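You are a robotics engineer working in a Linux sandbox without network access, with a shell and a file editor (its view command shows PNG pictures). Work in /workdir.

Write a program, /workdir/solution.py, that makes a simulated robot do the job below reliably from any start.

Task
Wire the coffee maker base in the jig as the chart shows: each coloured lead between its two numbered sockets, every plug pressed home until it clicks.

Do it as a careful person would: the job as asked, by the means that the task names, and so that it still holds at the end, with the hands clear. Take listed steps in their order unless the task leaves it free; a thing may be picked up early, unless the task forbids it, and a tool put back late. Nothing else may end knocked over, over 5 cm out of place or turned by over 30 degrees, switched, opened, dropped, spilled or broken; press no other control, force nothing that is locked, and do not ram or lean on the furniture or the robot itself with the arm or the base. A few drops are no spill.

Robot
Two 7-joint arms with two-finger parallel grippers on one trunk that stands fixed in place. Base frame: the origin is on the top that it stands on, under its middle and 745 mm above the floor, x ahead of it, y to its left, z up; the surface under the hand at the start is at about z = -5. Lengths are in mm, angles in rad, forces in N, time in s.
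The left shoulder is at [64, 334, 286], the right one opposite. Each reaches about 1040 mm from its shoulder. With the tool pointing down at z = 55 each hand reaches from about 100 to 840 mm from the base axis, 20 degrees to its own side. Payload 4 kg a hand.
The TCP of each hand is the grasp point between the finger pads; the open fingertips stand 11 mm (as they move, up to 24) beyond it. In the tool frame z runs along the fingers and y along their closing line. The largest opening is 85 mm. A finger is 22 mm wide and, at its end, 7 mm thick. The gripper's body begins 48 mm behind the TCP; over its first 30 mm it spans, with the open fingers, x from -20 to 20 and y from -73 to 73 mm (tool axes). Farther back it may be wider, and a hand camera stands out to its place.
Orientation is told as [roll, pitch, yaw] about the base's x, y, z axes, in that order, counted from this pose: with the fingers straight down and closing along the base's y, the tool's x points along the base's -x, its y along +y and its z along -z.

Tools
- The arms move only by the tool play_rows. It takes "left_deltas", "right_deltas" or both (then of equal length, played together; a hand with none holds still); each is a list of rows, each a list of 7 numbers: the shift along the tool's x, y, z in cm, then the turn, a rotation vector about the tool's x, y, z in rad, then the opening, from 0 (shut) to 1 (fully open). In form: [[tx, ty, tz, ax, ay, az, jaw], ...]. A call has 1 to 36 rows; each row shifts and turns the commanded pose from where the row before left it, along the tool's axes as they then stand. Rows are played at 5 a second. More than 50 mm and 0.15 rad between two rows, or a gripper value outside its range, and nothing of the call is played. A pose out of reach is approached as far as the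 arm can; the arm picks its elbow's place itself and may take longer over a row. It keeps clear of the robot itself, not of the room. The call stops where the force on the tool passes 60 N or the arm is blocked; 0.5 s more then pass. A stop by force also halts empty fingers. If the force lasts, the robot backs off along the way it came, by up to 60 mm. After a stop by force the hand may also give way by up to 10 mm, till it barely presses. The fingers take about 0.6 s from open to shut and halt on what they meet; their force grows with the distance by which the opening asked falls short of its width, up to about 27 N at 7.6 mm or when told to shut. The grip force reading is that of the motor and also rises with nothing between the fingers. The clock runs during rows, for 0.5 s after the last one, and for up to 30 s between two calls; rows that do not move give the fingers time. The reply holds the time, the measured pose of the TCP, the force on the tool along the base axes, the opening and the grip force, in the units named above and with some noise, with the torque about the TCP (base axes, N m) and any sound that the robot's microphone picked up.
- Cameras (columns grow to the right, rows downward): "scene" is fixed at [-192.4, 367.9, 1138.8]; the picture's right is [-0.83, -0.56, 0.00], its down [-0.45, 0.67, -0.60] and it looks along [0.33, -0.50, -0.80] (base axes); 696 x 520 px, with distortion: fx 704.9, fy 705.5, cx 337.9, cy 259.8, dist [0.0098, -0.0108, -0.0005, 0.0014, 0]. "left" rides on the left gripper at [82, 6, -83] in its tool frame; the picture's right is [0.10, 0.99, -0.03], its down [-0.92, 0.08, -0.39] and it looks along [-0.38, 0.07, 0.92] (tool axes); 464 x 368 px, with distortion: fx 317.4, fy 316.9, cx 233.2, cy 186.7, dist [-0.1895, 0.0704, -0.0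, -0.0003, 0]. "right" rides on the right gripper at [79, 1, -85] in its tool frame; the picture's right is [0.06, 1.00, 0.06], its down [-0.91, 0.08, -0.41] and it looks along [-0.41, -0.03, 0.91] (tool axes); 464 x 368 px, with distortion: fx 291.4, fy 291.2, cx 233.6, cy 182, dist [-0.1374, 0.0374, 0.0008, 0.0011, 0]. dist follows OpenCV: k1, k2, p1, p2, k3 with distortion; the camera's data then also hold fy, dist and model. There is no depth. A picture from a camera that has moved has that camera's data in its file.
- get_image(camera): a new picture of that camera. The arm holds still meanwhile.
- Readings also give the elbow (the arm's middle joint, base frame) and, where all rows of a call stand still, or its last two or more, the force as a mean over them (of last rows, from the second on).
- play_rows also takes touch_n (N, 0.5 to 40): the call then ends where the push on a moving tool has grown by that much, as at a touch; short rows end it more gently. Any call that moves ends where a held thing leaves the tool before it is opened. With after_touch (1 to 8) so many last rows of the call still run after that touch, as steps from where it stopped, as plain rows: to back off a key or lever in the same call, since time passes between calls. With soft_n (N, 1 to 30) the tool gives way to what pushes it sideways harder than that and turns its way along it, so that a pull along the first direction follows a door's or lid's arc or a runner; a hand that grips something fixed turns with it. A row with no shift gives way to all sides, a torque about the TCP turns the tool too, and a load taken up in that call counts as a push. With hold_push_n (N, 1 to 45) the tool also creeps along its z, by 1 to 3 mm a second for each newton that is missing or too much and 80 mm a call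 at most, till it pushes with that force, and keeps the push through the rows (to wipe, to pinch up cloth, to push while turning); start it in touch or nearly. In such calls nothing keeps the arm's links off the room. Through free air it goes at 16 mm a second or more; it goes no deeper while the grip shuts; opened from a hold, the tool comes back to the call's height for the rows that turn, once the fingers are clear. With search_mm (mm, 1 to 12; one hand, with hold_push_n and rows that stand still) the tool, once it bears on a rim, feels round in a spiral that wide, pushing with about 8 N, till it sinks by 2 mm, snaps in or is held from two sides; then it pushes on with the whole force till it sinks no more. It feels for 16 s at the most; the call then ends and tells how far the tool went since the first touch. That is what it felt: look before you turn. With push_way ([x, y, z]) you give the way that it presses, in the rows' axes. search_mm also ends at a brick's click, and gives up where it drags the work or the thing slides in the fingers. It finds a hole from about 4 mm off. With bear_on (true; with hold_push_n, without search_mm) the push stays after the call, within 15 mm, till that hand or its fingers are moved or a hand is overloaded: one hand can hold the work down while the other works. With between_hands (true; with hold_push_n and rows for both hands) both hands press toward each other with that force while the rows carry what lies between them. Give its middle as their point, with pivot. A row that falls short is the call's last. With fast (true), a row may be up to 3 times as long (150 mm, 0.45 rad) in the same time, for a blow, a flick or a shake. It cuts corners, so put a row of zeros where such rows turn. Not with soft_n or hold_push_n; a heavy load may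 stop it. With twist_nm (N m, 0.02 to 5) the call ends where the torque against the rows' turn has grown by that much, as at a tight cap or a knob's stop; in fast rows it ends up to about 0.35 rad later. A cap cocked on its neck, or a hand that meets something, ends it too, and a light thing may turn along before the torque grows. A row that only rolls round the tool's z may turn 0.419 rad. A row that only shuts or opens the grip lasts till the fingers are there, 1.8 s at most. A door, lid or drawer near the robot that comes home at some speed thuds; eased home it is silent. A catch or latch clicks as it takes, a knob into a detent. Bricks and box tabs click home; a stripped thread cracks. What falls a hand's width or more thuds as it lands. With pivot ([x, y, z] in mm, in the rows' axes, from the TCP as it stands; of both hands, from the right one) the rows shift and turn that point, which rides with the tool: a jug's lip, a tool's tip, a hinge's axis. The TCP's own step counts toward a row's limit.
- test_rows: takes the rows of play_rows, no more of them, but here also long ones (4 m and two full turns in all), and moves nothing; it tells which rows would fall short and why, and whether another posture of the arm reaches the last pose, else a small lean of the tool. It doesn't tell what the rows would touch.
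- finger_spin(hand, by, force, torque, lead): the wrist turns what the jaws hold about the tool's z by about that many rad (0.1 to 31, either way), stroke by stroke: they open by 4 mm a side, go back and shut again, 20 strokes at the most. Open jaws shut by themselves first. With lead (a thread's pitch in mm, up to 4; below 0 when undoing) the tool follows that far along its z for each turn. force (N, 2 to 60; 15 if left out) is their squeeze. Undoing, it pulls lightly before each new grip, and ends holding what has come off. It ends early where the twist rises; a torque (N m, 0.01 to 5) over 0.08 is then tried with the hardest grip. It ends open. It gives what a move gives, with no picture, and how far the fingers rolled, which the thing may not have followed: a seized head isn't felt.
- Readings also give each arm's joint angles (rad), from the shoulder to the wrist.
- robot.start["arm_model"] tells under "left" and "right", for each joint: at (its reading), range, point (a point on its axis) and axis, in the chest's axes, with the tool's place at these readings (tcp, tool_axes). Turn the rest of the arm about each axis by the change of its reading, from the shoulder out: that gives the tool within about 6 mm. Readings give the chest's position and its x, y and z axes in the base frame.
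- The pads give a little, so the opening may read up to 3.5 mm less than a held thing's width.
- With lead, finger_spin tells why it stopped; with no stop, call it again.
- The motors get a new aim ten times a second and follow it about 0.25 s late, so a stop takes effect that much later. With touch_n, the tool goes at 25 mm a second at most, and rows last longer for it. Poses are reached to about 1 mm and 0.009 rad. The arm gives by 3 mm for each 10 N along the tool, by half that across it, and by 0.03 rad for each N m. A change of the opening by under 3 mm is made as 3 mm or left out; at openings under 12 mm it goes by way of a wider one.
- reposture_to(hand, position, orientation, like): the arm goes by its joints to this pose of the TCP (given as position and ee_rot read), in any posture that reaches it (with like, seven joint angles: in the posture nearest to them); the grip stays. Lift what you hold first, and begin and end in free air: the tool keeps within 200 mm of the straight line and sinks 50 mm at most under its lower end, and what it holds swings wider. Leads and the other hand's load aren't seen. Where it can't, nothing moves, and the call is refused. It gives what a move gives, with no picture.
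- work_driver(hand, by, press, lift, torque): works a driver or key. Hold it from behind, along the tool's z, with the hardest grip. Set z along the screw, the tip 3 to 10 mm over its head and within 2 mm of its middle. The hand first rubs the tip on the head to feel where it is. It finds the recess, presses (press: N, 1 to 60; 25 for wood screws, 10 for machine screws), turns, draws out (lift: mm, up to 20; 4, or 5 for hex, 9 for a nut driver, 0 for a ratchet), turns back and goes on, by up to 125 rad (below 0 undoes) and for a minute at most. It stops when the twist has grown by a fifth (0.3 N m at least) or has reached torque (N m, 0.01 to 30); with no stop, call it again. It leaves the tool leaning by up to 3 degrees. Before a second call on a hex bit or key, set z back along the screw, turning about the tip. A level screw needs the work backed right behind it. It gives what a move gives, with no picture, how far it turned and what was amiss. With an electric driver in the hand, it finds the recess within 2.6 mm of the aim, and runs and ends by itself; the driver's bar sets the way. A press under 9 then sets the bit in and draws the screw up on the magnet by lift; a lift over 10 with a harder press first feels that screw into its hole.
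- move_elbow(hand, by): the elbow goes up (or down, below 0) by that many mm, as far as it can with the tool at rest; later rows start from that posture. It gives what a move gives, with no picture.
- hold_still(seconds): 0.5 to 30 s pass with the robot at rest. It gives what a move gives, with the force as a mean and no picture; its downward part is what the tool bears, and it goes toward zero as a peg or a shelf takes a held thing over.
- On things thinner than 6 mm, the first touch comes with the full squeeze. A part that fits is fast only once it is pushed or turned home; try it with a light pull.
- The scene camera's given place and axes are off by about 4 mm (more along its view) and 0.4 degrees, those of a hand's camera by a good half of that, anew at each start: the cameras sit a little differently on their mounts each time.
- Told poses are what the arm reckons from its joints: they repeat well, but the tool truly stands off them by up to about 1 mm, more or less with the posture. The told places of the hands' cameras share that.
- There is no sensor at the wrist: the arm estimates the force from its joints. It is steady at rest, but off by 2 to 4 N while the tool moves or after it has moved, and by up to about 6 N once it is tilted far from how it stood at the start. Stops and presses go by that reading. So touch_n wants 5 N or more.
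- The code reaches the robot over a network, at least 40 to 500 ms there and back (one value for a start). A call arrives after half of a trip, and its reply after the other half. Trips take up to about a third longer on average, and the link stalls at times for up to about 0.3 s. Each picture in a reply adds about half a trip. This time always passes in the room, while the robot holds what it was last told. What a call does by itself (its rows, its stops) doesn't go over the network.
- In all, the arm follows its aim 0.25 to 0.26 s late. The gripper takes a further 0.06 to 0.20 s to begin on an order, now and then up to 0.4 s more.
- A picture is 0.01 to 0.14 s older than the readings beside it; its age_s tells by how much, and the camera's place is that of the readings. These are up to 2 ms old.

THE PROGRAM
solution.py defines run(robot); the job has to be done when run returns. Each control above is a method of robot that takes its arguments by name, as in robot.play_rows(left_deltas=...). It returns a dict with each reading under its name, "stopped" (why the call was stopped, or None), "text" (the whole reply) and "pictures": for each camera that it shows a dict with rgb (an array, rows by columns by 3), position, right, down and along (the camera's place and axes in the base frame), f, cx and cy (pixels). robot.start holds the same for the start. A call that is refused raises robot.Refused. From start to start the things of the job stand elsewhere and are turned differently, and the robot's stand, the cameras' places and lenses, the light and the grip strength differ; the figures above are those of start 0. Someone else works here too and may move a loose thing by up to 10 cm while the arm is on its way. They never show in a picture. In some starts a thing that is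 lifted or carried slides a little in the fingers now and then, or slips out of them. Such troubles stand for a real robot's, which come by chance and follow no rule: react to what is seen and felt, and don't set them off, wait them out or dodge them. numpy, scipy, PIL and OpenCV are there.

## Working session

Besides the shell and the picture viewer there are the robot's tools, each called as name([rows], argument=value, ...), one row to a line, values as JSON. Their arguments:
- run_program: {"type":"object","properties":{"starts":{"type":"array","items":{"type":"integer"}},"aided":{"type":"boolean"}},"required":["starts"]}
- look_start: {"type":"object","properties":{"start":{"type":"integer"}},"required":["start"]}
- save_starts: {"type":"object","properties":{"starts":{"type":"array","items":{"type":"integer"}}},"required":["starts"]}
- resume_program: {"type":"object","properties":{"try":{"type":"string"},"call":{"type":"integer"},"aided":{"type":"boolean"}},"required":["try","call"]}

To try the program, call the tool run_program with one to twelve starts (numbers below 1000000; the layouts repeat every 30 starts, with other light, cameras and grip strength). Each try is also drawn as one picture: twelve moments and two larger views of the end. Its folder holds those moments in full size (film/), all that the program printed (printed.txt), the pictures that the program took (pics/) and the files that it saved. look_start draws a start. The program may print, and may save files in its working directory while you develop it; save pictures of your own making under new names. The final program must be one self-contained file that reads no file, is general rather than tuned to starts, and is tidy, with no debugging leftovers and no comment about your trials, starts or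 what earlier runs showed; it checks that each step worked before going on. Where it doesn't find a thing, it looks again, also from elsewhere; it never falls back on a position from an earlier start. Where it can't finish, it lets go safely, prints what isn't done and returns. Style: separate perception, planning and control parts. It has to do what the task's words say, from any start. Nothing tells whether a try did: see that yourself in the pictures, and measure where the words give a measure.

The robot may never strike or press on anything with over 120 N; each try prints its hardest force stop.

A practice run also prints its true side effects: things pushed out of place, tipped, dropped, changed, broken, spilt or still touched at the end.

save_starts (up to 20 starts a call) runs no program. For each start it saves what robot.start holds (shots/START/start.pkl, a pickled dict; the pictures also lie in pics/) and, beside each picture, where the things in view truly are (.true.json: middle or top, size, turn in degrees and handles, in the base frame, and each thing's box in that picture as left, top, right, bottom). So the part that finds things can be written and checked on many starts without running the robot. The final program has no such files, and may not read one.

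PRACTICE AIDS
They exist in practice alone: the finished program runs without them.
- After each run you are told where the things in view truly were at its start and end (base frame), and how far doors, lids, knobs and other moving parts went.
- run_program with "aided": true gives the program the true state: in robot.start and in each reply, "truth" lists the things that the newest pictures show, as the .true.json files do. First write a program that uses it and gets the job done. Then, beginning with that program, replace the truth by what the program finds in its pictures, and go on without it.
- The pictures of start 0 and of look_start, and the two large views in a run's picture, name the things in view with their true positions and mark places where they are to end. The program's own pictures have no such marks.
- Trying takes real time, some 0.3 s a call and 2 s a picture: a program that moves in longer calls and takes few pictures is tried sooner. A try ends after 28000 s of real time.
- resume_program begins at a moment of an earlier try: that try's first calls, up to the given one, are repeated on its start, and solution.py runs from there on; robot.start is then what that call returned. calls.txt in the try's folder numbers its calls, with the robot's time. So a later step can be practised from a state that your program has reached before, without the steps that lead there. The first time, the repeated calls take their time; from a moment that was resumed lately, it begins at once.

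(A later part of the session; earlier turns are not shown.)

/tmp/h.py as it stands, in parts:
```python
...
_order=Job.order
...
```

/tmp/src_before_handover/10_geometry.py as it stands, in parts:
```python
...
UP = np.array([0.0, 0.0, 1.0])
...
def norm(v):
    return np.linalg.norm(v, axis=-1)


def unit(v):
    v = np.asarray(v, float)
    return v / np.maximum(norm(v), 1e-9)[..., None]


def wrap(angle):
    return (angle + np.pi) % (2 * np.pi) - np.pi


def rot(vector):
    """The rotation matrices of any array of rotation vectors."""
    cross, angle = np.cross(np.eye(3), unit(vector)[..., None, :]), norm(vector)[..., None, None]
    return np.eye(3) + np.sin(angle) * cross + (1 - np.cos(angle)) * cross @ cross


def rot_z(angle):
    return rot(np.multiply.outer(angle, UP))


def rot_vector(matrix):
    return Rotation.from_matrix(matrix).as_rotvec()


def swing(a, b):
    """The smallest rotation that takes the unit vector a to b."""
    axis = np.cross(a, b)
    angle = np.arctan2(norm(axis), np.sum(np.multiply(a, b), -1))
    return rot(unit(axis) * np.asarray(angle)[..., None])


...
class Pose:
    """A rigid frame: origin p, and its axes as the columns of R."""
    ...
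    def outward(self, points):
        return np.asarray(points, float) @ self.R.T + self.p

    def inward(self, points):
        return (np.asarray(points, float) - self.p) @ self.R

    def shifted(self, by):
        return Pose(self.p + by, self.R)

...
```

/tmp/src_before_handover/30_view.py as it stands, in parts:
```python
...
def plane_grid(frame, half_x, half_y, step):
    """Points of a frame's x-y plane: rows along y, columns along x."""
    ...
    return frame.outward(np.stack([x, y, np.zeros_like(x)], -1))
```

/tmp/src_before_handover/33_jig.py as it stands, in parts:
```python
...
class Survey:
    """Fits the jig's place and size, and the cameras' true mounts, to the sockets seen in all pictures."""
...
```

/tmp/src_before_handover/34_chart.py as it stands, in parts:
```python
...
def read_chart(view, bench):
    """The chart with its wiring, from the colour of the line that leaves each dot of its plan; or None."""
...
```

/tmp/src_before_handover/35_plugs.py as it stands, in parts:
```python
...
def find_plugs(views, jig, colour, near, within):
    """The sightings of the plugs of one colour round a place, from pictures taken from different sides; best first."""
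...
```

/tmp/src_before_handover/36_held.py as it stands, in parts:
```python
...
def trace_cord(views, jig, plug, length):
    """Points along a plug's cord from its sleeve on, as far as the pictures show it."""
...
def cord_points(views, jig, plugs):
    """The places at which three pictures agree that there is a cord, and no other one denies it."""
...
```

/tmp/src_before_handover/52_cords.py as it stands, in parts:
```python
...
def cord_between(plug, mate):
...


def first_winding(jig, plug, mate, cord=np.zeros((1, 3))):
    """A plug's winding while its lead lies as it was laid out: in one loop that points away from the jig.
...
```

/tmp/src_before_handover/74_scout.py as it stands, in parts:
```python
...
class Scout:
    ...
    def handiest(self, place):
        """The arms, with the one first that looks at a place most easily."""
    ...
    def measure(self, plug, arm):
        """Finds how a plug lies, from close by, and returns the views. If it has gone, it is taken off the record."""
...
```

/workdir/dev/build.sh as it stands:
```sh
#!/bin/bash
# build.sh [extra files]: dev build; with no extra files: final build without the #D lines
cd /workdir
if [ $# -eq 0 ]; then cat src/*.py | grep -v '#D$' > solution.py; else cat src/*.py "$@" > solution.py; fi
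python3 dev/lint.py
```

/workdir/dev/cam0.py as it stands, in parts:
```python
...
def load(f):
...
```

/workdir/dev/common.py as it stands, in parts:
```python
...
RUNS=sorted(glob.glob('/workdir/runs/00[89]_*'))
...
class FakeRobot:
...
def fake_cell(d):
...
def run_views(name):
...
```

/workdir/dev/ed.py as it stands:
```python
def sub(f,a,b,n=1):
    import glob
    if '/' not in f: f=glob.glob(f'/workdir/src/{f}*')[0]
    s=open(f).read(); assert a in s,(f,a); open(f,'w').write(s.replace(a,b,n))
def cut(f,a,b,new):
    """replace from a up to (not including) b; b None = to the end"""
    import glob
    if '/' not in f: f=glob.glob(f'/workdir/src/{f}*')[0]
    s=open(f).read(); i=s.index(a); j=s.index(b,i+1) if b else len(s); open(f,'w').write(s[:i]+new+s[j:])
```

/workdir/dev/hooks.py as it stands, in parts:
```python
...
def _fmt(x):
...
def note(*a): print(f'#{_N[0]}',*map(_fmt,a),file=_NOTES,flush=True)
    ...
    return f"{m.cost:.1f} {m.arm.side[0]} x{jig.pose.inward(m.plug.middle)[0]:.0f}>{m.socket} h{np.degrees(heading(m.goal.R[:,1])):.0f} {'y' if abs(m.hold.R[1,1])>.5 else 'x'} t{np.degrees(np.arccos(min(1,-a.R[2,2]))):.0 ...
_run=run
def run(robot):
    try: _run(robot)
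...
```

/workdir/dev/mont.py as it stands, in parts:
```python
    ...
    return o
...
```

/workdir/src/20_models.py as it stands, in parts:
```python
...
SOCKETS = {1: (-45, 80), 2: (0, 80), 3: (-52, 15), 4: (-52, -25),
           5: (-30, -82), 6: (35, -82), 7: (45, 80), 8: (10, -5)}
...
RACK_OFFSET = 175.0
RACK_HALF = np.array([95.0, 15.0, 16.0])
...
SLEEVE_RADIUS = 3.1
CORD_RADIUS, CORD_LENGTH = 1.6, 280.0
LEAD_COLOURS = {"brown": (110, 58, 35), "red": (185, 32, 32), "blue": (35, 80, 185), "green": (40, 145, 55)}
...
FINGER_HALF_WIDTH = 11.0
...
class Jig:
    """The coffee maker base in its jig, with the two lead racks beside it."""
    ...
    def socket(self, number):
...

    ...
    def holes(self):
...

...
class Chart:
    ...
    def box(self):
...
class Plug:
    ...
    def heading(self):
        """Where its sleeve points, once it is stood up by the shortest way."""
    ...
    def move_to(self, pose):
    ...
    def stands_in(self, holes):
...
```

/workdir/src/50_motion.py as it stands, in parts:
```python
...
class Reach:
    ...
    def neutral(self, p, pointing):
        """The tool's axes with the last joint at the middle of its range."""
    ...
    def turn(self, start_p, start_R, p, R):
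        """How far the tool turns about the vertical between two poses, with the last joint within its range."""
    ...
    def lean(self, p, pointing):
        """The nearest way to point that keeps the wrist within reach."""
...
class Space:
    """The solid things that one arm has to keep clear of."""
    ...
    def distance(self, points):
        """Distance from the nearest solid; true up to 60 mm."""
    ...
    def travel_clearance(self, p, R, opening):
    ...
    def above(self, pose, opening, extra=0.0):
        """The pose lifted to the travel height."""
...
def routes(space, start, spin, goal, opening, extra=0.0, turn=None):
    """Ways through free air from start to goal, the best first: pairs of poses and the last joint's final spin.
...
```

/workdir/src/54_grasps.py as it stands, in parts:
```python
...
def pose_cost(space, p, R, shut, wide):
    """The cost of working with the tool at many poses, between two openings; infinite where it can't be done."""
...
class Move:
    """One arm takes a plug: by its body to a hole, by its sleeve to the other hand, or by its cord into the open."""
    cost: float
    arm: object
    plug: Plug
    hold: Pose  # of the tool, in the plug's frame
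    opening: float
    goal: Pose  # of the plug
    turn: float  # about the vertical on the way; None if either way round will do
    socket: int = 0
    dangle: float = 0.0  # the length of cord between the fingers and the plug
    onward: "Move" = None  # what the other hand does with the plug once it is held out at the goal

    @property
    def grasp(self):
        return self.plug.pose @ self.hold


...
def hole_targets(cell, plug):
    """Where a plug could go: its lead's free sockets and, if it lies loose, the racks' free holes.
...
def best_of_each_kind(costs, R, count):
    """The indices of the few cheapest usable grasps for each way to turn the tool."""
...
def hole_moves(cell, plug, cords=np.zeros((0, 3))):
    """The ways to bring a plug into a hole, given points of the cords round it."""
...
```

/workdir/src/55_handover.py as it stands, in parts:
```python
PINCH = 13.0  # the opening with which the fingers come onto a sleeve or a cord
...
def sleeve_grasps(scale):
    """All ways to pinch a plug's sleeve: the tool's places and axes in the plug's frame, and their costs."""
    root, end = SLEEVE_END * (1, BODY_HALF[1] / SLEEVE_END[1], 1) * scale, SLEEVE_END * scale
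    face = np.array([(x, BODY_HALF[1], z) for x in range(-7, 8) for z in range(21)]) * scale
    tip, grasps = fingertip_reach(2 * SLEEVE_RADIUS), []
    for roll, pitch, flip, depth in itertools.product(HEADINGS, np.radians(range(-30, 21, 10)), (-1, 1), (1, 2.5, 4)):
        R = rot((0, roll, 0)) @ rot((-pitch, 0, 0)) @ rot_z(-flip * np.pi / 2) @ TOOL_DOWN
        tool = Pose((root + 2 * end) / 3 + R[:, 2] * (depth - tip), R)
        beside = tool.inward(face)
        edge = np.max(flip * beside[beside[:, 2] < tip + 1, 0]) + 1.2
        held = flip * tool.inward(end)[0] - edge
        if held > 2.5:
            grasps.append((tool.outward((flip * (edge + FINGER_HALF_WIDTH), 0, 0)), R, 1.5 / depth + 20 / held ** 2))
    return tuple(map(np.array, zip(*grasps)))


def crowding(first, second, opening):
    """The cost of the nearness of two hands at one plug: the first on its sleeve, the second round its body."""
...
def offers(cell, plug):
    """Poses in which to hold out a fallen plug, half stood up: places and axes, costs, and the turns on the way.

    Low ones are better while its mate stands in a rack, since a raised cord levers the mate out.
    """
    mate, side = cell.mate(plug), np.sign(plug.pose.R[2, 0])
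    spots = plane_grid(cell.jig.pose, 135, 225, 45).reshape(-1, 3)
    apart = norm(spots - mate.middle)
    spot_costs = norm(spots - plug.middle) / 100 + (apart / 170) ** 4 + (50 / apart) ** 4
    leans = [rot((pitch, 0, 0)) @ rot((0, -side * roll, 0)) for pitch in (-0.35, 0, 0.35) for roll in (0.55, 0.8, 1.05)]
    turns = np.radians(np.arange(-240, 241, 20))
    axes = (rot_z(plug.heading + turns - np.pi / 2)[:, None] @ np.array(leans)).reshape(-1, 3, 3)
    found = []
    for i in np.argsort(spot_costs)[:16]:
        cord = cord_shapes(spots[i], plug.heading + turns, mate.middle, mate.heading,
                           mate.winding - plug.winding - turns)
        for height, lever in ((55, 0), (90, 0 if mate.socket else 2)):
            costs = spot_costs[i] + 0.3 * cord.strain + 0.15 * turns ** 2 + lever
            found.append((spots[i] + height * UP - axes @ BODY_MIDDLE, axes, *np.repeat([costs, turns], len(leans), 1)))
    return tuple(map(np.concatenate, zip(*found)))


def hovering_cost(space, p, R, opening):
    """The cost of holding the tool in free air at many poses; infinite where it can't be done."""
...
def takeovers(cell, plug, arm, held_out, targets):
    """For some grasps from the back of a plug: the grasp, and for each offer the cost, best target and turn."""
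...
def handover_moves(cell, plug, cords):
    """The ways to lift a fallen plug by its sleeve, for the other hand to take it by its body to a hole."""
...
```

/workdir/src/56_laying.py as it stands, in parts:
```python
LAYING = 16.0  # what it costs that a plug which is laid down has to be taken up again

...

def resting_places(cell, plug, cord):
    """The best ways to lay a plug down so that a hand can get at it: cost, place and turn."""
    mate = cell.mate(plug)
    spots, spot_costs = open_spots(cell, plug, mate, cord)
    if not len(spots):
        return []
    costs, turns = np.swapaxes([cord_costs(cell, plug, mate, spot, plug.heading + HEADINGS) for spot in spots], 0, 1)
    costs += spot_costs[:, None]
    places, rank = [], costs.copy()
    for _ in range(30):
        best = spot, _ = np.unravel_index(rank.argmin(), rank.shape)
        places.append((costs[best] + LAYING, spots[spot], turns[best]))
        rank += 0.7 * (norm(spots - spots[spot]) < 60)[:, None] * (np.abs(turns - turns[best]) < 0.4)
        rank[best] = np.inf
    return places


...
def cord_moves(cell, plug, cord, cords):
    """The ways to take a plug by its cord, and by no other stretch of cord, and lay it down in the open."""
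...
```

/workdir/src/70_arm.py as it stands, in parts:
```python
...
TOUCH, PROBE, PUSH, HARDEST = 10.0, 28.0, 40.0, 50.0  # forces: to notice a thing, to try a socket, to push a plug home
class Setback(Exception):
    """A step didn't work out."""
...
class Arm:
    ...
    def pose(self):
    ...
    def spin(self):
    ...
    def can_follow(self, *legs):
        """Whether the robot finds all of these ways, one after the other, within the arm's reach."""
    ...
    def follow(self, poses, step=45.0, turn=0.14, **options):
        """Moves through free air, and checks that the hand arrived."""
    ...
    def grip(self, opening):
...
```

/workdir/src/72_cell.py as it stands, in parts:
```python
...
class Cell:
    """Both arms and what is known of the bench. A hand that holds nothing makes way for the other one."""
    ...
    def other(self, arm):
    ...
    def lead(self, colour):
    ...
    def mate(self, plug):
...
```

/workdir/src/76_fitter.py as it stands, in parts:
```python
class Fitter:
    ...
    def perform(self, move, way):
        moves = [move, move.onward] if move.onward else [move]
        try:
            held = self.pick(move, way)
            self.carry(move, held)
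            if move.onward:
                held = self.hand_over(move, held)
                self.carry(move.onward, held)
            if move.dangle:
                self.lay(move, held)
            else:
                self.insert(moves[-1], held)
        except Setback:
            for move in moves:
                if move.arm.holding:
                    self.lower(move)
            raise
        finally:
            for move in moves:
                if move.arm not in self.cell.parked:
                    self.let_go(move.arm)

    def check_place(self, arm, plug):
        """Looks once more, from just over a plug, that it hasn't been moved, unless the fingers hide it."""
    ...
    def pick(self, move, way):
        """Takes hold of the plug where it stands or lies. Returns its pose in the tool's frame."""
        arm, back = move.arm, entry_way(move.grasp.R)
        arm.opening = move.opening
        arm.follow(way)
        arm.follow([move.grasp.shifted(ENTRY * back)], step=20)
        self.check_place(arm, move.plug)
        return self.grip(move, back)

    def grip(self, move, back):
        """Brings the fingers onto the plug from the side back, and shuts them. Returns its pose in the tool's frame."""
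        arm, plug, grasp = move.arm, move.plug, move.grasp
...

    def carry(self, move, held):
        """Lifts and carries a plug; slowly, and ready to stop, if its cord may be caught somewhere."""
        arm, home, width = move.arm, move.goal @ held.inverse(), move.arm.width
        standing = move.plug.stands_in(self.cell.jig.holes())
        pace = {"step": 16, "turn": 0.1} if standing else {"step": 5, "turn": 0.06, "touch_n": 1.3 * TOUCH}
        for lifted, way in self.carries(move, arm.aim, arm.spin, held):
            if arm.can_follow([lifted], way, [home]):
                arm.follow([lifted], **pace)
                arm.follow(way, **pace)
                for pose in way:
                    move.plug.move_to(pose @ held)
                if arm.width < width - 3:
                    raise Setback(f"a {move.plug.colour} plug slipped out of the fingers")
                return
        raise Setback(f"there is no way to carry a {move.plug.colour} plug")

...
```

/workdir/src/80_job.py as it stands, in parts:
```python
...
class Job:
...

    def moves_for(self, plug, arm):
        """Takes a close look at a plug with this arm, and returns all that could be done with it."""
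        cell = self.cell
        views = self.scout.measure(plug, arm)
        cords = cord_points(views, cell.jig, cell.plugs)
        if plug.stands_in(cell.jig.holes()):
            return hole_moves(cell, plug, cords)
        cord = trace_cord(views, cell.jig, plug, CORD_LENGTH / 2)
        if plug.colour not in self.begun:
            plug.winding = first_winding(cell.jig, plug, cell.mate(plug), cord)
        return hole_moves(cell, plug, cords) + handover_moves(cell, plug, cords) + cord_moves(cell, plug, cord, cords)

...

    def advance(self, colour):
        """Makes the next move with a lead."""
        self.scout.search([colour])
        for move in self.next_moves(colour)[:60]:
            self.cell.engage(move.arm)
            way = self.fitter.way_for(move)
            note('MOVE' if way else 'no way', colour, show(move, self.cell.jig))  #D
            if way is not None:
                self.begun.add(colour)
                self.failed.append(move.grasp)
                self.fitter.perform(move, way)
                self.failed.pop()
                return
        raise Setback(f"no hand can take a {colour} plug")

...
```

```bash
cd /workdir && cat >> dev/common.py <<'E'
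def state_at(name,call,colour):
    """cell as at a 'measure' that ended with this call: socketed/racked plugs from the truth, the loose one from the pictures"""
    import os
    f=f'/tmp/state_{name}_{call}.pkl'; n=int(name.split('start')[1]); cell=Cell(FakeRobot(n))
    if not os.path.exists(f):
        V,jig=run_views(name); chart=None
        for k in sorted(V)[:8]:
            chart=chart or read_chart(V[k],jig.bench)
        views=[V[k] for k in sorted(V) if k<=call][-4:]
        P=[]
        for c in LEAD_COLOURS:
            got=[]
            for k in sorted([k for k in V if k<=call],reverse=True):
                T=[t for t in V[k].truth if t['name']==c+' plug']
                for t in T:
                    if t['centre'][2]<jig.bench+60 and all(norm(np.subtract(t['centre'],g['centre']))>8 for g in got) and len(got)<2: got.append(t)
                if len(got)==2: break
            for t in got:
                R=rot_z(np.radians(t['yaw']+180)); p=Plug(c,Pose(t['centre']-R@(0,4,5)*jig.scale,R),jig.scale)
                if t['tilt']>10 and c==colour: p=find_plugs(views,jig,c,np.array(t['centre']),25)[0].plug
                p.socket=next((s for s in SOCKETS if norm(jig.socket(s)-p.pose.p)<4),0); P.append(p)
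        plug=[p for p in P if p.colour==colour and not p.stands_in(jig.holes())][0]
        pickle.dump((jig.state,chart,P,P.index(plug),cord_points(views,jig,P),trace_cord(views,jig,plug,140)),open(f,'wb'))
    st,cell.chart,cell.plugs,i,cords,cord=pickle.load(open(f,'rb')); cell.survey=Survey(Jig(st))
    for p in cell.plugs: p.winding=first_winding(cell.jig,p,cell.mate(p))
    return cell,cell.plugs[i],cords,cord
def show(m,jig):
    a=m.plug.pose@m.hold; b=m.goal@m.hold
    return f"{m.cost:.1f} {m.arm.side[0]} x{jig.pose.inward(m.plug.middle)[0]:.0f}>{m.socket} h{np.degrees(heading(m.goal.R[:,1])):.0f} {'y' if abs(m.hold.R[1,1])>.5 else 'x'} t{np.degrees(np.arccos(min(1,-a.R[2,2]))):.0f}/{np.degrees(np.arccos(min(1,-b.R[2,2]))):.0f} turn{m.turn and round(np.degrees(m.turn))}"+(f" s{m.dangle:.0f} to{jig.pose.inward(m.goal.p)[:2].round()}" if m.dangle else f" at{jig.pose.inward(m.goal.p).round()} then {show(m.onward,jig)}" if m.onward else '')
E
cat > dev/t40.py <<'E'
exec(open('/workdir/dev/common.py').read())
for call in (266,311,338,516):
    cell,plug,cords,cord=state_at('021_start114',call,'blue'); jig=cell.jig; mate=cell.mate(plug)
    print('==',call,jig.state,'plug',jig.pose.inward(plug.middle),'sleeve',plug.pose.R[:,1],'top',plug.pose.R[:,2],'wind',np.degrees([plug.winding,mate.winding]),'chart',jig.pose.inward(cell.chart.pose.p))
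    targets=hole_targets(cell,plug); held_out=offer_p,offer_R,offer_costs,turns=offers(cell,plug)
    hold_p,hold_R,weakness=sleeve_grasps(plug.scale); p,R=plug.pose.outward(hold_p),plug.pose.R@hold_R
    for giver,taker in itertools.permutations(cell.arms):
        space=cell.space(giver,plug); pc=weakness+pose_cost(space,p,R,2*SLEEVE_RADIUS,PINCH)
        takes=list(takeovers(cell,plug,taker,held_out,targets))
        print(giver.side,'pinches',np.isfinite(pc).sum(),pc.min(),'takes',[int(np.isfinite(t[1]).sum()) for t in takes])
        for i in best_of_each_kind(pc,R,1)[:4]:
            tp,tR=offer_p+offer_R@hold_p[i],offer_R@hold_R[i]
            h=np.isfinite(hovering_cost(space,tp,tR,PINCH)); w=np.abs(space.reach.turn(p[i],R[i],tp,tR)-turns)<=np.pi
            print('   pinch',pc[i].round(1),'spin',space.reach.spin(p[i],R[i]).round(1),h.sum(),(h&w).sum(),[int((h&w&np.isfinite(t[1])).sum()) for t in takes],[round(crowding(Pose(hold_p[i],hold_R[i]),t[0],2*plug.width),1) for t in takes])
    for f in (hole_moves,handover_moves):
        for m in sorted(f(cell,plug,cords),key=lambda m:m.cost)[:2]: print(show(m,jig))
E
OMP_NUM_THREADS=1 python3 dev/t40.py 2>&1 | sed 's/np.float64//g' | cut -c1-330
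```

```text
== 266 [ 290.29 -217.7    -0.28   -0.09    0.94] plug [ 92.16 146.07   8.93] sleeve [-0.13  0.9   0.42] top [0.99 0.13 0.02] wind [-52.25  89.94] chart [183.47  28.87   0.  ]
left pinches 0 inf takes [1818, 2089, 2044, 2275, 2247, 2290, 2279]
right pinches 2 5.976638223987056 takes [1774, 2080, 2046, 2322, 2295, 2298, 2283]
   pinch 6.0 spin -1.6 3882 2521 [540, 599, 594, 664, 658, 627, 625] [inf, inf, inf, inf, inf, inf, inf]
   pinch 6.0 spin 1.5 3829 2392 [599, 692, 691, 755, 755, 727, 734] [inf, inf, inf, inf, inf, inf, inf]
== 311 [ 290.29 -217.7    -0.28   -0.09    0.94] plug [ 92.52 143.97   8.08] sleeve [-0.58  0.74  0.33] top [0.79 0.62 0.01] wind [-27.56  64.94] chart [183.47  28.87   0.  ]
left pinches 0 inf takes [1712, 1979, 1974, 2162, 2159, 2198, 2160]
right pinches 0 inf takes [1680, 1939, 1927, 2116, 2103, 2176, 2176]
== 338 [ 290.29 -217.7    -0.28   -0.09    0.94] plug [145.46 203.89   8.6 ] sleeve [-0.56  0.16  0.81] top [0.29 0.96 0.01] wind [42.51 65.94] chart [183.47  28.87   0.  ]
left pinches 0 inf takes [1739, 2025, 2015, 2233, 2219, 2327, 2308]
right pinches 7 2.3416847081929237 takes [1688, 1946, 1906, 2152, 2109, 2204, 2190]
   pinch 2.3 spin -2.2 0 0 [0, 0, 0, 0, 0, 0, 0] [(1.5), (0.4), (0.1), (0.8), (0.3), (1.1), (0.3)]
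   pinch 2.9 spin -2.1 0 0 [0, 0, 0, 0, 0, 0, 0] [(2.0), (0.6), (0.1), (1.2), (0.3), (1.1), (0.3)]
   pinch 3.1 spin -2.2 0 0 [0, 0, 0, 0, 0, 0, 0] [(2.1), (0.7), (0.1), (1.3), (0.3), (1.1), (0.3)]
== 516 [ 290.29 -217.7    -0.28   -0.09    0.94] plug [146.61  60.17  10.03] sleeve [-0.82 -0.34 -0.46] top [ 0.45 -0.88 -0.16] wind [60.16 64.94] chart [183.47  28.87   0.  ]
left pinches 0 inf takes [1629, 1935, 1937, 2194, 2174, 2192, 2191]
right pinches 0 inf takes [1822, 2189, 2168, 2506, 2464, 2626, 2619]
```

```bash
cd /workdir && for d in 020_start{60,65,66,67,68,69,70,72,79} 021_start{108,110}; do echo "== $d"; grep "MOVE\|SETBACK" runs/$d/notes.log | awk '$2=="SETBACK" || $4>6.5' | sed 's/MOVE //; s/SETBACK /  ! /; s/at\[[^]]*\] then 0.0//' | cut -c1-100; done
```

```text
== 020_start60
#263 brown 11.3 r x-14>0 h179 x t18/66 turn40  l x-14>0 h165 x t94/10 turn-14
#267   ! a brown plug seems to have been moved
#280 brown 12.9 r x-14>0 h158 x t27/59 turn20  l x-14>1 h135 x t92/0 turn-23
#289   ! the fingers missed a brown plug
#304 brown 20.6 l x-16>0 h144 y t0/0 turn15 s29 to[-20.0 164.3]
#331 brown 9.3 l x-14>0 h105 y t42/50 turn-58
#342   ! there is no way to carry a brown plug
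#363 brown 9.5 r x-14>0 h-176 x t1/48 turn20  l x-14>1 h135 x t90/10 turn-49
== 020_start65
#223 green 14.6 l x74>0 h-30 x t37/42 turn20  r x74>0 h30 x t91/0 turn60
== 020_start66
#293 red 25.6 l x-8>0 h-100 x t14/14 turn30 s28 to[-6.0 -176.3]
#325 red 10.4 r x5>5 h-75 x t40/50 turn9
== 020_start67
#226 green 13.6 r x61>0 h-175 x t14/43 turn140  l x61>0 h-15 x t90/20 turn-200
#235   ! the fingers missed a green plug
#248 green 14.2 r x60>0 h-115 x t20/44 turn-160  l x60>0 h-90 x t90/20 turn25
== 020_start68
#270 red 24.1 r x-78>0 h34 y t29/29 turn-15 s52 to[-63.8 -165.1]
#297 red 12.9 r x-53>0 h-101 x t47/63 turn100  l x-53>0 h-120 x t102/40 turn-19
#349 red 9.7 r x69>0 h-135 x t19/0 turn-32
#383 red 10.4 r x67>5 h90 x t8/40 turn196
== 020_start69
#246 red 11.7 r x-49>0 h162 x t19/66 turn-80  l x-49>4 h-135 x t90/0 turn63
== 020_start70
#271 red 21.9 r x-15>0 h-143 y t14/14 turn-45 s36 to[5.3 -180.7]
#298 red 9.3 r x-14>0 h-126 x t18/61 turn40  l x-14>5 h-120 x t91/0 turn6
#313   ! the left hand can't get to the other one
#332 red 22.8 r x3>0 h-165 x t14/14 turn-30 s28 to[72.3 -181.6]
#359 red 9.0 r x58>0 h173 x t0/48 turn-20  l x58>5 h-120 x t90/0 turn67
== 020_start72
#229 brown 13.2 r x-24>0 h-180 x t34/53 turn60  l x-24>0 h105 x t94/10 turn-75
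#233   ! a brown plug seems to have been moved
#246 brown 13.8 r x-23>0 h-180 x t34/53 turn60  l x-23>0 h105 x t94/10 turn-75
#260   ! there is no way to carry a brown plug
#321 brown 20.5 r x-22>0 h147 y t0/0 turn15 s28 to[-21.2 164.7]
#348 brown 9.6 r x-18>0 h-176 x t3/48 turn20  l x-18>1 h120 x t92/10 turn-64
== 020_start79
#232 red 12.8 l x-25>0 h44 x t5/31 turn-60  r x-25>0 h-150 x t89/0 turn166
#241   ! the fingers missed a red plug
#256 red 13.7 r x-21>0 h-122 x t26/57 turn120  l x-21>0 h-105 x t92/20 turn18
== 021_start108
#146 red 9.6 l x-76>4 h-90 y t30/30 turn-43
== 021_start110
#70   ! a brown plug seems to have been moved
#111   ! a brown plug seems to have been moved
#291 green 6.9 r x77>0 h0 y t27/20 turn-12
```

```bash
cd /workdir && cat dev/e_lying.py dev/t15.py; cp -r src /tmp/src_before_spread; cat > dev/t41.py <<'E'
exec(open('/workdir/dev/common.py').read())
c=Cell(FakeRobot(0)); r=c.arms[0].reach; print(r.shoulder,r.upper,r.fore,r.hand,r.near,r.far,r.max_bend,r.max_spin)
p,R,w=sleeve_grasps(1.0)
for i in range(len(p)):
    if abs(R[i][0,2])<.01 and R[i][2,2]<0 and R[i][1,0]>0: print(p[i],R[i][:,2],w[i].round(2))
E
OMP_NUM_THREADS=1 python3 dev/t41.py
```

```text
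_order=Job.order
def _ord(self):
    if not hasattr(self,'only'):
        self.only=_order(self)[-1]; self.cell.chart.wiring={self.only:self.cell.chart.wiring[self.only]}
    return [self.only]
Job.order=_ord; ROUNDS=1; MOVES_PER_ROUND=5
exec(open('/workdir/dev/common.py').read())
import os
for d in RUNS[int(sys.argv[1])::2]:
    cell=fake_cell(d); jig=cell.jig; n=int(d.split('start')[1])
    if not os.path.exists(f'/tmp/wired{n}.pkl'): continue
    cell.plugs=pickle.load(open(f'/tmp/wired{n}.pkl','rb'))
    for p in [p for p in cell.plugs if p.tilt>1]:
      for lift in (0,12):
        p.pose.p[2]+=lift
        t=time.time(); M=sorted(handover_moves(cell,p,np.zeros((0,3))),key=lambda m:m.cost)
        print(n,lift,p.colour,jig.pose.inward(p.middle).round(),'h%.0f'%np.degrees(p.heading),len(M),*([show(M[0],jig),jig.pose.inward(M[0].goal.p).round(),'then',show(M[0].onward,jig),(M[0].onward.hold.p).round(1)] if M else []),'%.1fs'%(time.time()-t))
        if M: break
[ 60. 330. 286.] 420.82894387149753 314.3420589103533 309.50008077543373 243.2811788899243 729.5557622304761 2.04204 3.05433
[-0.   17.21 32.34] [ 0.    0.17 -0.98] 2.45
[-0.   17.47 30.86] [ 0.    0.17 -0.98] 1.55
[-0.   17.73 29.38] [ 0.    0.17 -0.98] 1.32
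[-0.   19.2  31.12] [ 0.  0. -1.] 1.93
[-0.   19.2  29.62] [ 0.  0. -1.] 1.03
[-0.   19.2  28.12] [ 0.  0. -1.] 0.81
[-0.   23.36 29.53] [ 0.   -0.17 -0.98] 1.97
[-0.   23.27 28.02] [ 0.   -0.17 -0.98] 1.1
[-0.   23.35 26.49] [ 0.   -0.17 -0.98] 0.93
[-0.   27.   27.27] [ 0.   -0.34 -0.94] 2.0
[-0.   26.8  25.74] [ 0.   -0.34 -0.94] 1.16
[-0.   26.93 24.1 ] [ 0.   -0.34 -0.94] 1.09
```

```bash
cd /workdir && python3 - <<'E'
exec(open('dev/ed.py').read())
# wider range of sleeve pinches
sub('55',"np.radians(range(-30, 21, 10))","np.radians(range(-10, 81, 10))")
sub('55',"edge = np.max(flip * beside[beside[:, 2] < tip + 1, 0]) + 1.2","edge = np.max(flip * beside[beside[:, 2] < tip + 1, 0], initial=-FINGER_HALF_WIDTH) + 1.2")
sub('55',"""    leans = [rot((pitch, 0, 0)) @ rot((0, -side * roll, 0)) for pitch in (-0.35, 0, 0.35) for roll in (0.55, 0.8, 1.05)]
""","""    leans = [rot((pitch, 0, 0)) @ rot((0, -side * roll, 0))
             for pitch in (-0.35, 0, 0.35, 0.7) for roll in (0.55, 0.8, 1.05)]
""")
sub('54',"""    onward: "Move" = None""","""    spot: np.ndarray = None  # where its fallen mate is laid out on the way
    onward: "Move" = None""")
cut('56',"LAYING = 16.0","def resting_places",'''SPREADING, UNPLUGGING, LAYING = 7.0, 8.0, 16.0  # the costs of the detours that only bring a plug into the open
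HANG = np.array([0.0, 60.0, -275.0])  # where a plug hangs from its upright mate, in the mate's frame


def open_spots(cell, plug):
    """Places on the bench or a rack where a plug would lie clear, with room for a hand over it; and their costs."""
    jig, space = cell.jig, cell.space(cell.arms[0], plug)
    flat = jig.pose.shifted(plug.width / 2 * UP)
    bench = plane_grid(flat, 175, 300, 25).reshape(-1, 3)
    gaps = Space(space.reach, -np.inf, [], space.work + space.room).distance(bench)
    racks = flat.outward([(x * jig.scale, side * (RACK_OFFSET - 2), RACK_HALF[2] * jig.scale)
                          for side in (-1, 1) for x in range(-75, 76, 15)])
    others = np.array([other.middle for other in cell.plugs if other is not plug])
    spots, gaps = np.r_[bench, racks], np.r_[gaps, np.minimum(norm(racks[:, None] - others).min(1) - 10, 30)]
    room = np.min([solid.distance(spots + 120 * UP) for solid in space.room], 0)
    slack = np.max([arm.reach.slack(spots, arm.reach.neutral(spots, -UP)) for arm in cell.arms], 0)
    costs = 3 * np.exp(-gaps / 20) + 12 * np.exp(-room / 40) + 3 * np.exp(-slack / 25)
    costs += sum(4 * np.exp(-norm(spots - spot) / 50) for spot in plug.laid)
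    for colour in LEAD_COLOURS.keys() - {plug.colour}:
        if len(cell.lead(colour)) == 2:
            costs += 5 * np.exp(-(cord_between(*cell.lead(colour)).distance(spots) / 35) ** 2)
    return spots[gaps > 24], costs[gaps > 24]


def spreading_moves(cell, plug, cords=np.zeros((0, 3))):
    """The ways to bring a standing plug to a socket and, on the way, to lay out its fallen mate in the open."""
    mate, moves = cell.mate(plug), hole_moves(cell, plug, cords)
    spots, spot_costs = open_spots(cell, mate)
    spot_costs += 10 * np.exp(-cell.jig.distance(spots + 60 * UP, bench=False) / 25)
    for move in moves:
        local = move.goal.inward(spots) * (1, 1, 0)
        costs = spot_costs + np.abs(norm(local) - 0.85 * CORD_LENGTH) / 40 + 2 * (1 - unit(local)[:, 1])
        move.spot = spots[costs.argmin()]
        move.cost += SPREADING + UNPLUGGING * bool(plug.socket) + 0.3 * costs.min() + len(mate.laid)
    return moves


def spreading_way(space, move, start, spin, fallen):
    """Three legs of a way for the tool, or None: it lifts a fallen plug by the cord, so that this untwists,
    takes it to the move's spot, and draws the cord out from there toward the socket."""
    hang, home = move.goal.R @ HANG, move.goal @ move.hold
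    toward = unit((move.goal.p - move.spot) * (1, 1, 0))
    sweep = rot_vector(swing(unit(-hang), unit(toward + 0.45 * UP)))
    places = [fallen - hang + 60 * UP, move.spot - hang + 60 * UP,
              *(move.spot - rot(part * sweep) @ hang for part in np.linspace(0, 1, 6))]
    p = np.array(places) + home.p - move.goal.p
    R = swing(home.R[:, 2], space.reach.lean(p, home.R[:, 2])) @ home.R
    top, over, *down = map(Pose, p, R)
    rise = next(routes(space, start, spin, top, move.plug.width, turn=move.turn), None)
    if rise is None or space.travel_clearance(p, R, move.plug.width).min() < 15:
        return None
    return rise[0], [over], [*down, space.above(home, move.plug.width)]


''')
sub('56','''    """The best ways to lay a plug down so that a hand can get at it: cost, place and turn."""
    mate = cell.mate(plug)
    spots, spot_costs = open_spots(cell, plug, mate, cord)
    if not len(spots):
        return []
''','''    """The best ways to lay a plug down so that a hand can get at it: cost, place and turn.

    Pushing a plug toward its own cord costs extra, since that buckles the cord into loops.
    """
    mate = cell.mate(plug)
    spots, spot_costs = open_spots(cell, plug)
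    pushes = np.maximum(0, (spots - plug.middle) @ unit((cord.mean(0) - plug.middle) * (1, 1, 0)))
    spot_costs += norm(spots - plug.middle) / 100 + (pushes / 55) ** 2
    chosen = np.flatnonzero(norm(spots - mate.middle) < 0.75 * CORD_LENGTH)
    chosen = chosen[np.argsort(spot_costs[chosen])[:50]]
    if not len(chosen):
        return []
    spots, spot_costs = spots[chosen], spot_costs[chosen]
''')
sub('56',"""    spot_costs += 10 * np.exp(-cell.jig.distance(spots + 60 * UP, bench=False) / 25)
""","""    spot_costs += 10 * np.exp(-np.min([box.distance(spots) for _, box in cell.jig.parts], 0) / 30)
""")
cut('80',"    def moves_for","    def advance",'''    def standing_moves(self, plug, *cords):
        fallen = not self.cell.mate(plug).stands_in(self.cell.jig.holes())
        return (spreading_moves if fallen else hole_moves)(self.cell, plug, *cords)

    def moves_for(self, plug, arm):
        """Takes a close look at a plug with this arm, and returns all that could be done with it."""
        cell = self.cell
        views = self.scout.measure(plug, arm)
        cords = cord_points(views, cell.jig, cell.plugs)
        if plug.stands_in(cell.jig.holes()):
            return self.standing_moves(plug, cords)
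        cord = trace_cord(views, cell.jig, plug, CORD_LENGTH / 2)
        if plug.colour not in self.begun:
            plug.winding = first_winding(cell.jig, plug, cell.mate(plug), cord)
        return hole_moves(cell, plug, cords) + handover_moves(cell, plug, cords) + cord_moves(cell, plug, cord, cords)

    def next_moves(self, colour):
        """The moves that could come next with a lead. A standing plug is only looked at if it promises better ones."""
        cell, holes, prospects, moves = self.cell, self.cell.jig.holes(), [], []
        for plug in cell.lead(colour):
            if not plug.stands_in(holes):
                prospects.append((0.0, plug, self.scout.handiest(plug.middle)[0]))
            elif not (plug.socket and cell.mate(plug).stands_in(holes)):
                best = min(self.standing_moves(plug), key=lambda move: move.cost, default=None)
                prospects.append((best.cost, plug, best.arm) if best else
                                 (LAYING, plug, self.scout.handiest(plug.middle)[0]))
        for promise, plug, arm in sorted(prospects, key=lambda prospect: prospect[0]):
            if all(move.cost > max(promise, SPREADING) for move in moves):
                moves += map(self.doubted, self.moves_for(plug, arm))
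        return sorted(moves, key=lambda move: move.cost)

''')
sub('76',"""            held = self.pick(move, way)
            self.carry(move, held)
""","""            held = self.pick(move, way)
            if move.spot is not None:
                self.spread(move, held)
            self.carry(move, held)
""")
sub('76',"""        self.check_place(arm, move.plug)
        return self.grip(move, back)
""","""        self.check_place(arm, move.plug)
        held = self.grip(move, back)
        move.plug.socket = 0
        return held
""")
sub('76','''    def carry(self, move, held):''','''    def spread(self, move, held):
        """Lets the fallen mate of the held plug hang from it, and lays it out in the open, if the arm can."""
        arm, plug, mate = move.arm, move.plug, self.cell.mate(move.plug)
        space = self.cell.space(arm, plug)
        arm.follow([space.above(arm.aim, plug.width)], step=10)
        if arm.width < plug.width - 3:
            raise Setback(f"a {plug.colour} plug slipped out of the fingers")
        mate.laid += (move.spot,)
        legs = spreading_way(space, move, arm.aim, arm.spin, mate.middle)
        note('spread', legs is not None, self.cell.jig.pose.inward(move.spot))  #D
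        if legs is not None and arm.can_follow(*legs):
            for leg in legs:
                arm.follow(leg, step=10, turn=0.1, touch_n=1.3 * TOUCH)
                hung(self.cell, arm, held, plug)  #D
            bearing = heading(move.spot - move.goal.p)
            plug.move_to(arm.pose @ held)
            mate.pose = Pose(move.spot, rot_z(bearing + np.pi / 2))
            mate.winding = plug.winding - wrap(plug.heading - bearing)

    def carry(self, move, held):''')
s=open('dev/hooks.py').read()
s=s.replace("_run=run\n",'''def hung(cell,arm,held,plug):
    r=cell.link.call('get_image',camera='scene'); P=arm.pose@held
    T=[t for t in r.get('truth') or [] if t['name']==plug.colour+' plug' and norm(P.p-t['centre'])>40]
    if T: note('hung',Pose(P.p,rot_z(heading(P.R[:,1])-np.pi/2)).inward(T[0]['centre']),'tilt',T[0]['tilt'],'own',np.degrees(np.arccos(P.R[2,2])),cell.jig.pose.inward(T[0]['centre']))
_run=run
''')
s=s.replace("if m.onward else '')","if m.onward else '' if m.spot is None else f' spot{_fmt(jig.pose.inward(m.spot)[:2])}')")
open('dev/hooks.py','w').write(s)
E
cat > dev/t42.py <<'E'
exec(open('/workdir/dev/common.py').read())
import os
for d in RUNS:
    n=int(d.split('start')[1])
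    if not os.path.exists(f'/tmp/wired{n}.pkl'): continue
    cell=fake_cell(d); jig=cell.jig; cell.plugs=pickle.load(open(f'/tmp/wired{n}.pkl','rb'))
    for p in [p for p in cell.plugs if p.tilt>1]:
        m=cell.mate(p)
        if m.socket: 
            orig=[q for q in fake_cell(d).lead(p.colour) if q.tilt<.2][0]; m.pose,m.socket,m.winding=orig.pose,0,orig.winding
        t=time.time(); M=sorted(spreading_moves(cell,m),key=lambda m:m.cost)[0]; sp=cell.space(M.arm,m); st=sp.above(M.grasp,14)
        legs=spreading_way(sp,M,st,sp.reach.spin(st.p,st.R),p.middle)
        print(n,p.colour,jig.pose.inward(p.middle)[:2].round(),show(M,jig),'spot',jig.pose.inward(M.spot)[:2].round(),'d%.0f'%norm(M.spot-M.goal.p),legs and [int(min(sp.reach.slack(q.p,q.R) for q in l)) for l in legs],legs and np.degrees(np.arccos(-legs[1][0].R[2,2])).round(),'%.1fs'%(time.time()-t))
E
OMP_NUM_THREADS=1 python3 dev/t42.py; OMP_NUM_THREADS=1 python3 dev/t40.py 2>&1 | grep -v "pinch \|takes"| cut -c1-130
```

```text
30 brown [-14. 147.] 10.7 l x-88>3 h150 x t4/0 turn28 spot [-100.  250.] d242 [84, 113, 146] 0.0 9.0s
35 green [  74. -140.] 13.0 r x26>8 h-60 x t20/20 turn30 spot [ 125. -250.] d274 [63, 50, 50] 20.0 2.7s
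36 red [  -9. -145.] 13.1 l x-74>4 h-120 x t10/10 turn-35 spot [ 175. -100.] d243 [0, 0, 0] 18.0 1.5s
37 green [  62. -148.] 12.2 r x26>8 h-60 x t0/0 turn23 spot [ 150. -225.] d264 [98, 85, 85] 0.0 2.6s
38 red [ -80. -145.] 13.0 r x-25>4 h-30 x t20/20 turn62 spot [ 175. -100.] d241 [-17, 17, 17] 20.0 1.5s
39 red [ -50. -116.] 12.1 l x-25>4 h-15 x t10/10 turn73 spot [ 175. -100.] d240 None None 1.7s
40 red [ -18. -145.] 12.3 l x-67>4 h-120 x t0/0 turn-32 spot [  25. -250.] d241 [0, 0, 0] 22.0 2.0s
42 brown [-17. 142.] 11.2 l x-73>3 h150 x t0/0 turn57 spot [-125.  250.] d249 [106, 74, 74] 0.0 2.5s
47 blue [ 75. 143.] 10.7 l x27>2 h75 x t0/0 turn-22 spot [175. 250.] d248 [91, 97, 133] 0.0 3.9s
49 red [ -25. -150.] 12.3 l x-73>4 h150 x t0/0 turn-115 spot [-150.  225.] d272 [0, 114, 150] 0.0 1.8s
== 266 [ 290.29 -217.7    -0.28   -0.09    0.94] plug [ 92.16 146.07   8.93] sleeve [-0.13  0.9   0.42] top [0.99 0.13 0.02] wind 
== 311 [ 290.29 -217.7    -0.28   -0.09    0.94] plug [ 92.52 143.97   8.08] sleeve [-0.58  0.74  0.33] top [0.79 0.62 0.01] wind 
== 338 [ 290.29 -217.7    -0.28   -0.09    0.94] plug [145.46 203.89   8.6 ] sleeve [-0.56  0.16  0.81] top [0.29 0.96 0.01] wind 
9.0 l x145>0 h58 x t27/41 turn-160 at[ 88. 142.  83.] then 0.0 r x145>6 h75 x t90/0 turn17
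9.1 l x145>0 h58 x t26/43 turn-160 at[ 88. 142.  83.] then 0.0 r x145>6 h75 x t90/0 turn17
== 516 [ 290.29 -217.7    -0.28   -0.09    0.94] plug [146.61  60.17  10.03] sleeve [-0.82 -0.34 -0.46] top [ 0.45 -0.88 -0.16] wi
```

```bash
cd /workdir && python3 - <<'E'
exec(open('dev/ed.py').read())
cut('56',"def spreading_moves","def spreading_way",'''def spreading_moves(cell, plug, cords=np.zeros((0, 3))):
    """The ways to bring a standing plug to a socket and, on the way, to lay out its fallen mate beyond the racks."""
    mate, moves = cell.mate(plug), hole_moves(cell, plug, cords)
    spots, spot_costs = open_spots(cell, mate)
    spot_costs += norm(spots - mate.middle) / 50 + 10 * (np.abs(cell.jig.pose.inward(spots)[:, 1]) < RACK_OFFSET + 30)
    for move in moves:
        local = move.goal.inward(spots) * (1, 1, 0)
        costs = spot_costs + ((norm(local) - 0.8 * CORD_LENGTH) / 40) ** 2 + 2 * (1 - unit(local)[:, 1])
        move.spot = spots[costs.argmin()]
        top = move.goal.shifted(move.spot + LIFT - move.goal.outward(HANG)) @ move.hold
        move.cost += (SPREADING + UNPLUGGING * bool(plug.socket) + len(mate.laid) + 0.3 * costs.min()
                      + 10 * norm(move.arm.reach.lean(top.p, top.R[:, 2]) - top.R[:, 2]))
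    return moves


''')
sub('56',"SPREADING, UNPLUGGING, LAYING = 7.0,","SPREADING, UNPLUGGING, LAYING = 5.0,")
sub('56',"in the mate's frame\n","in the mate's frame\nLIFT = 60 * UP  # how far it is lifted so\n")
sub('56',"[fallen - hang + 60 * UP, move.spot - hang + 60 * UP,","[fallen - hang + LIFT, move.spot - hang + LIFT,")
sub('80',"max(promise, SPREADING)","promise + 1")
E
OMP_NUM_THREADS=1 python3 dev/t42.py; cat dev/hooks.py dev/e_lying.py > /tmp/h.py; dev/build.sh /tmp/h.py
```

```text
30 brown [-14. 147.] 8.8 l x-88>3 h135 x t4/0 turn13 spot [-50. 225.] d213 [83, 107, 120] 0.0 10.3s
35 green [  74. -140.] 11.0 r x26>8 h-60 x t20/20 turn30 spot [  75. -225.] d233 [63, 52, 52] 20.0 3.4s
36 red [  -9. -145.] 12.6 r x-74>5 h-60 x t30/30 turn25 spot [ 125. -225.] d214 [36, 41, 30] 30.0 1.8s
37 green [  62. -148.] 10.1 r x26>8 h-60 x t0/0 turn23 spot [  75. -225.] d233 [98, 82, 82] 0.0 3.2s
38 red [ -80. -145.] 11.9 r x-25>4 h-30 x t20/20 turn62 spot [  50. -225.] d228 [-17, -13, -13] 20.0 1.9s
39 red [ -50. -116.] 12.7 r x-25>5 h-45 x t30/30 turn43 spot [ 125. -225.] d216 [34, 19, 19] 30.0 2.1s
40 red [ -18. -145.] 12.0 r x-67>4 h-120 x t30/30 turn-32 spot [  25. -225.] d218 [31, 43, 77] 30.0 2.7s
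42 brown [-17. 142.] 9.4 l x-73>3 h135 x t0/0 turn42 spot [-50. 225.] d213 [106, 116, 134] 0.0 3.3s
47 blue [ 75. 143.] 9.1 l x27>2 h75 x t0/0 turn-22 spot [150. 225.] d213 [91, 97, 134] 0.0 5.1s
49 red [ -25. -150.] 14.0 r x-73>4 h-30 x t40/40 turn65 spot [  50. -225.] d228 [14, 0, 0] 40.0 2.3s
```

```bash
cd /workdir && sed -i 's/< RACK_OFFSET + 30)/< RACK_OFFSET + 60)/' src/56_laying.py && python3 - <<'E'
s=open('/workdir/dev/e_lying.py').read()
s=s.replace("self.only=_order(self)[-1];","self.only=max(self.cell.plugs,key=lambda p:p.tilt).colour;")
open('/workdir/dev/e_lying.py','w').write(s)
E
cat dev/hooks.py dev/e_lying.py > /tmp/h.py; dev/build.sh /tmp/h.py
```

```text
(no output)
```

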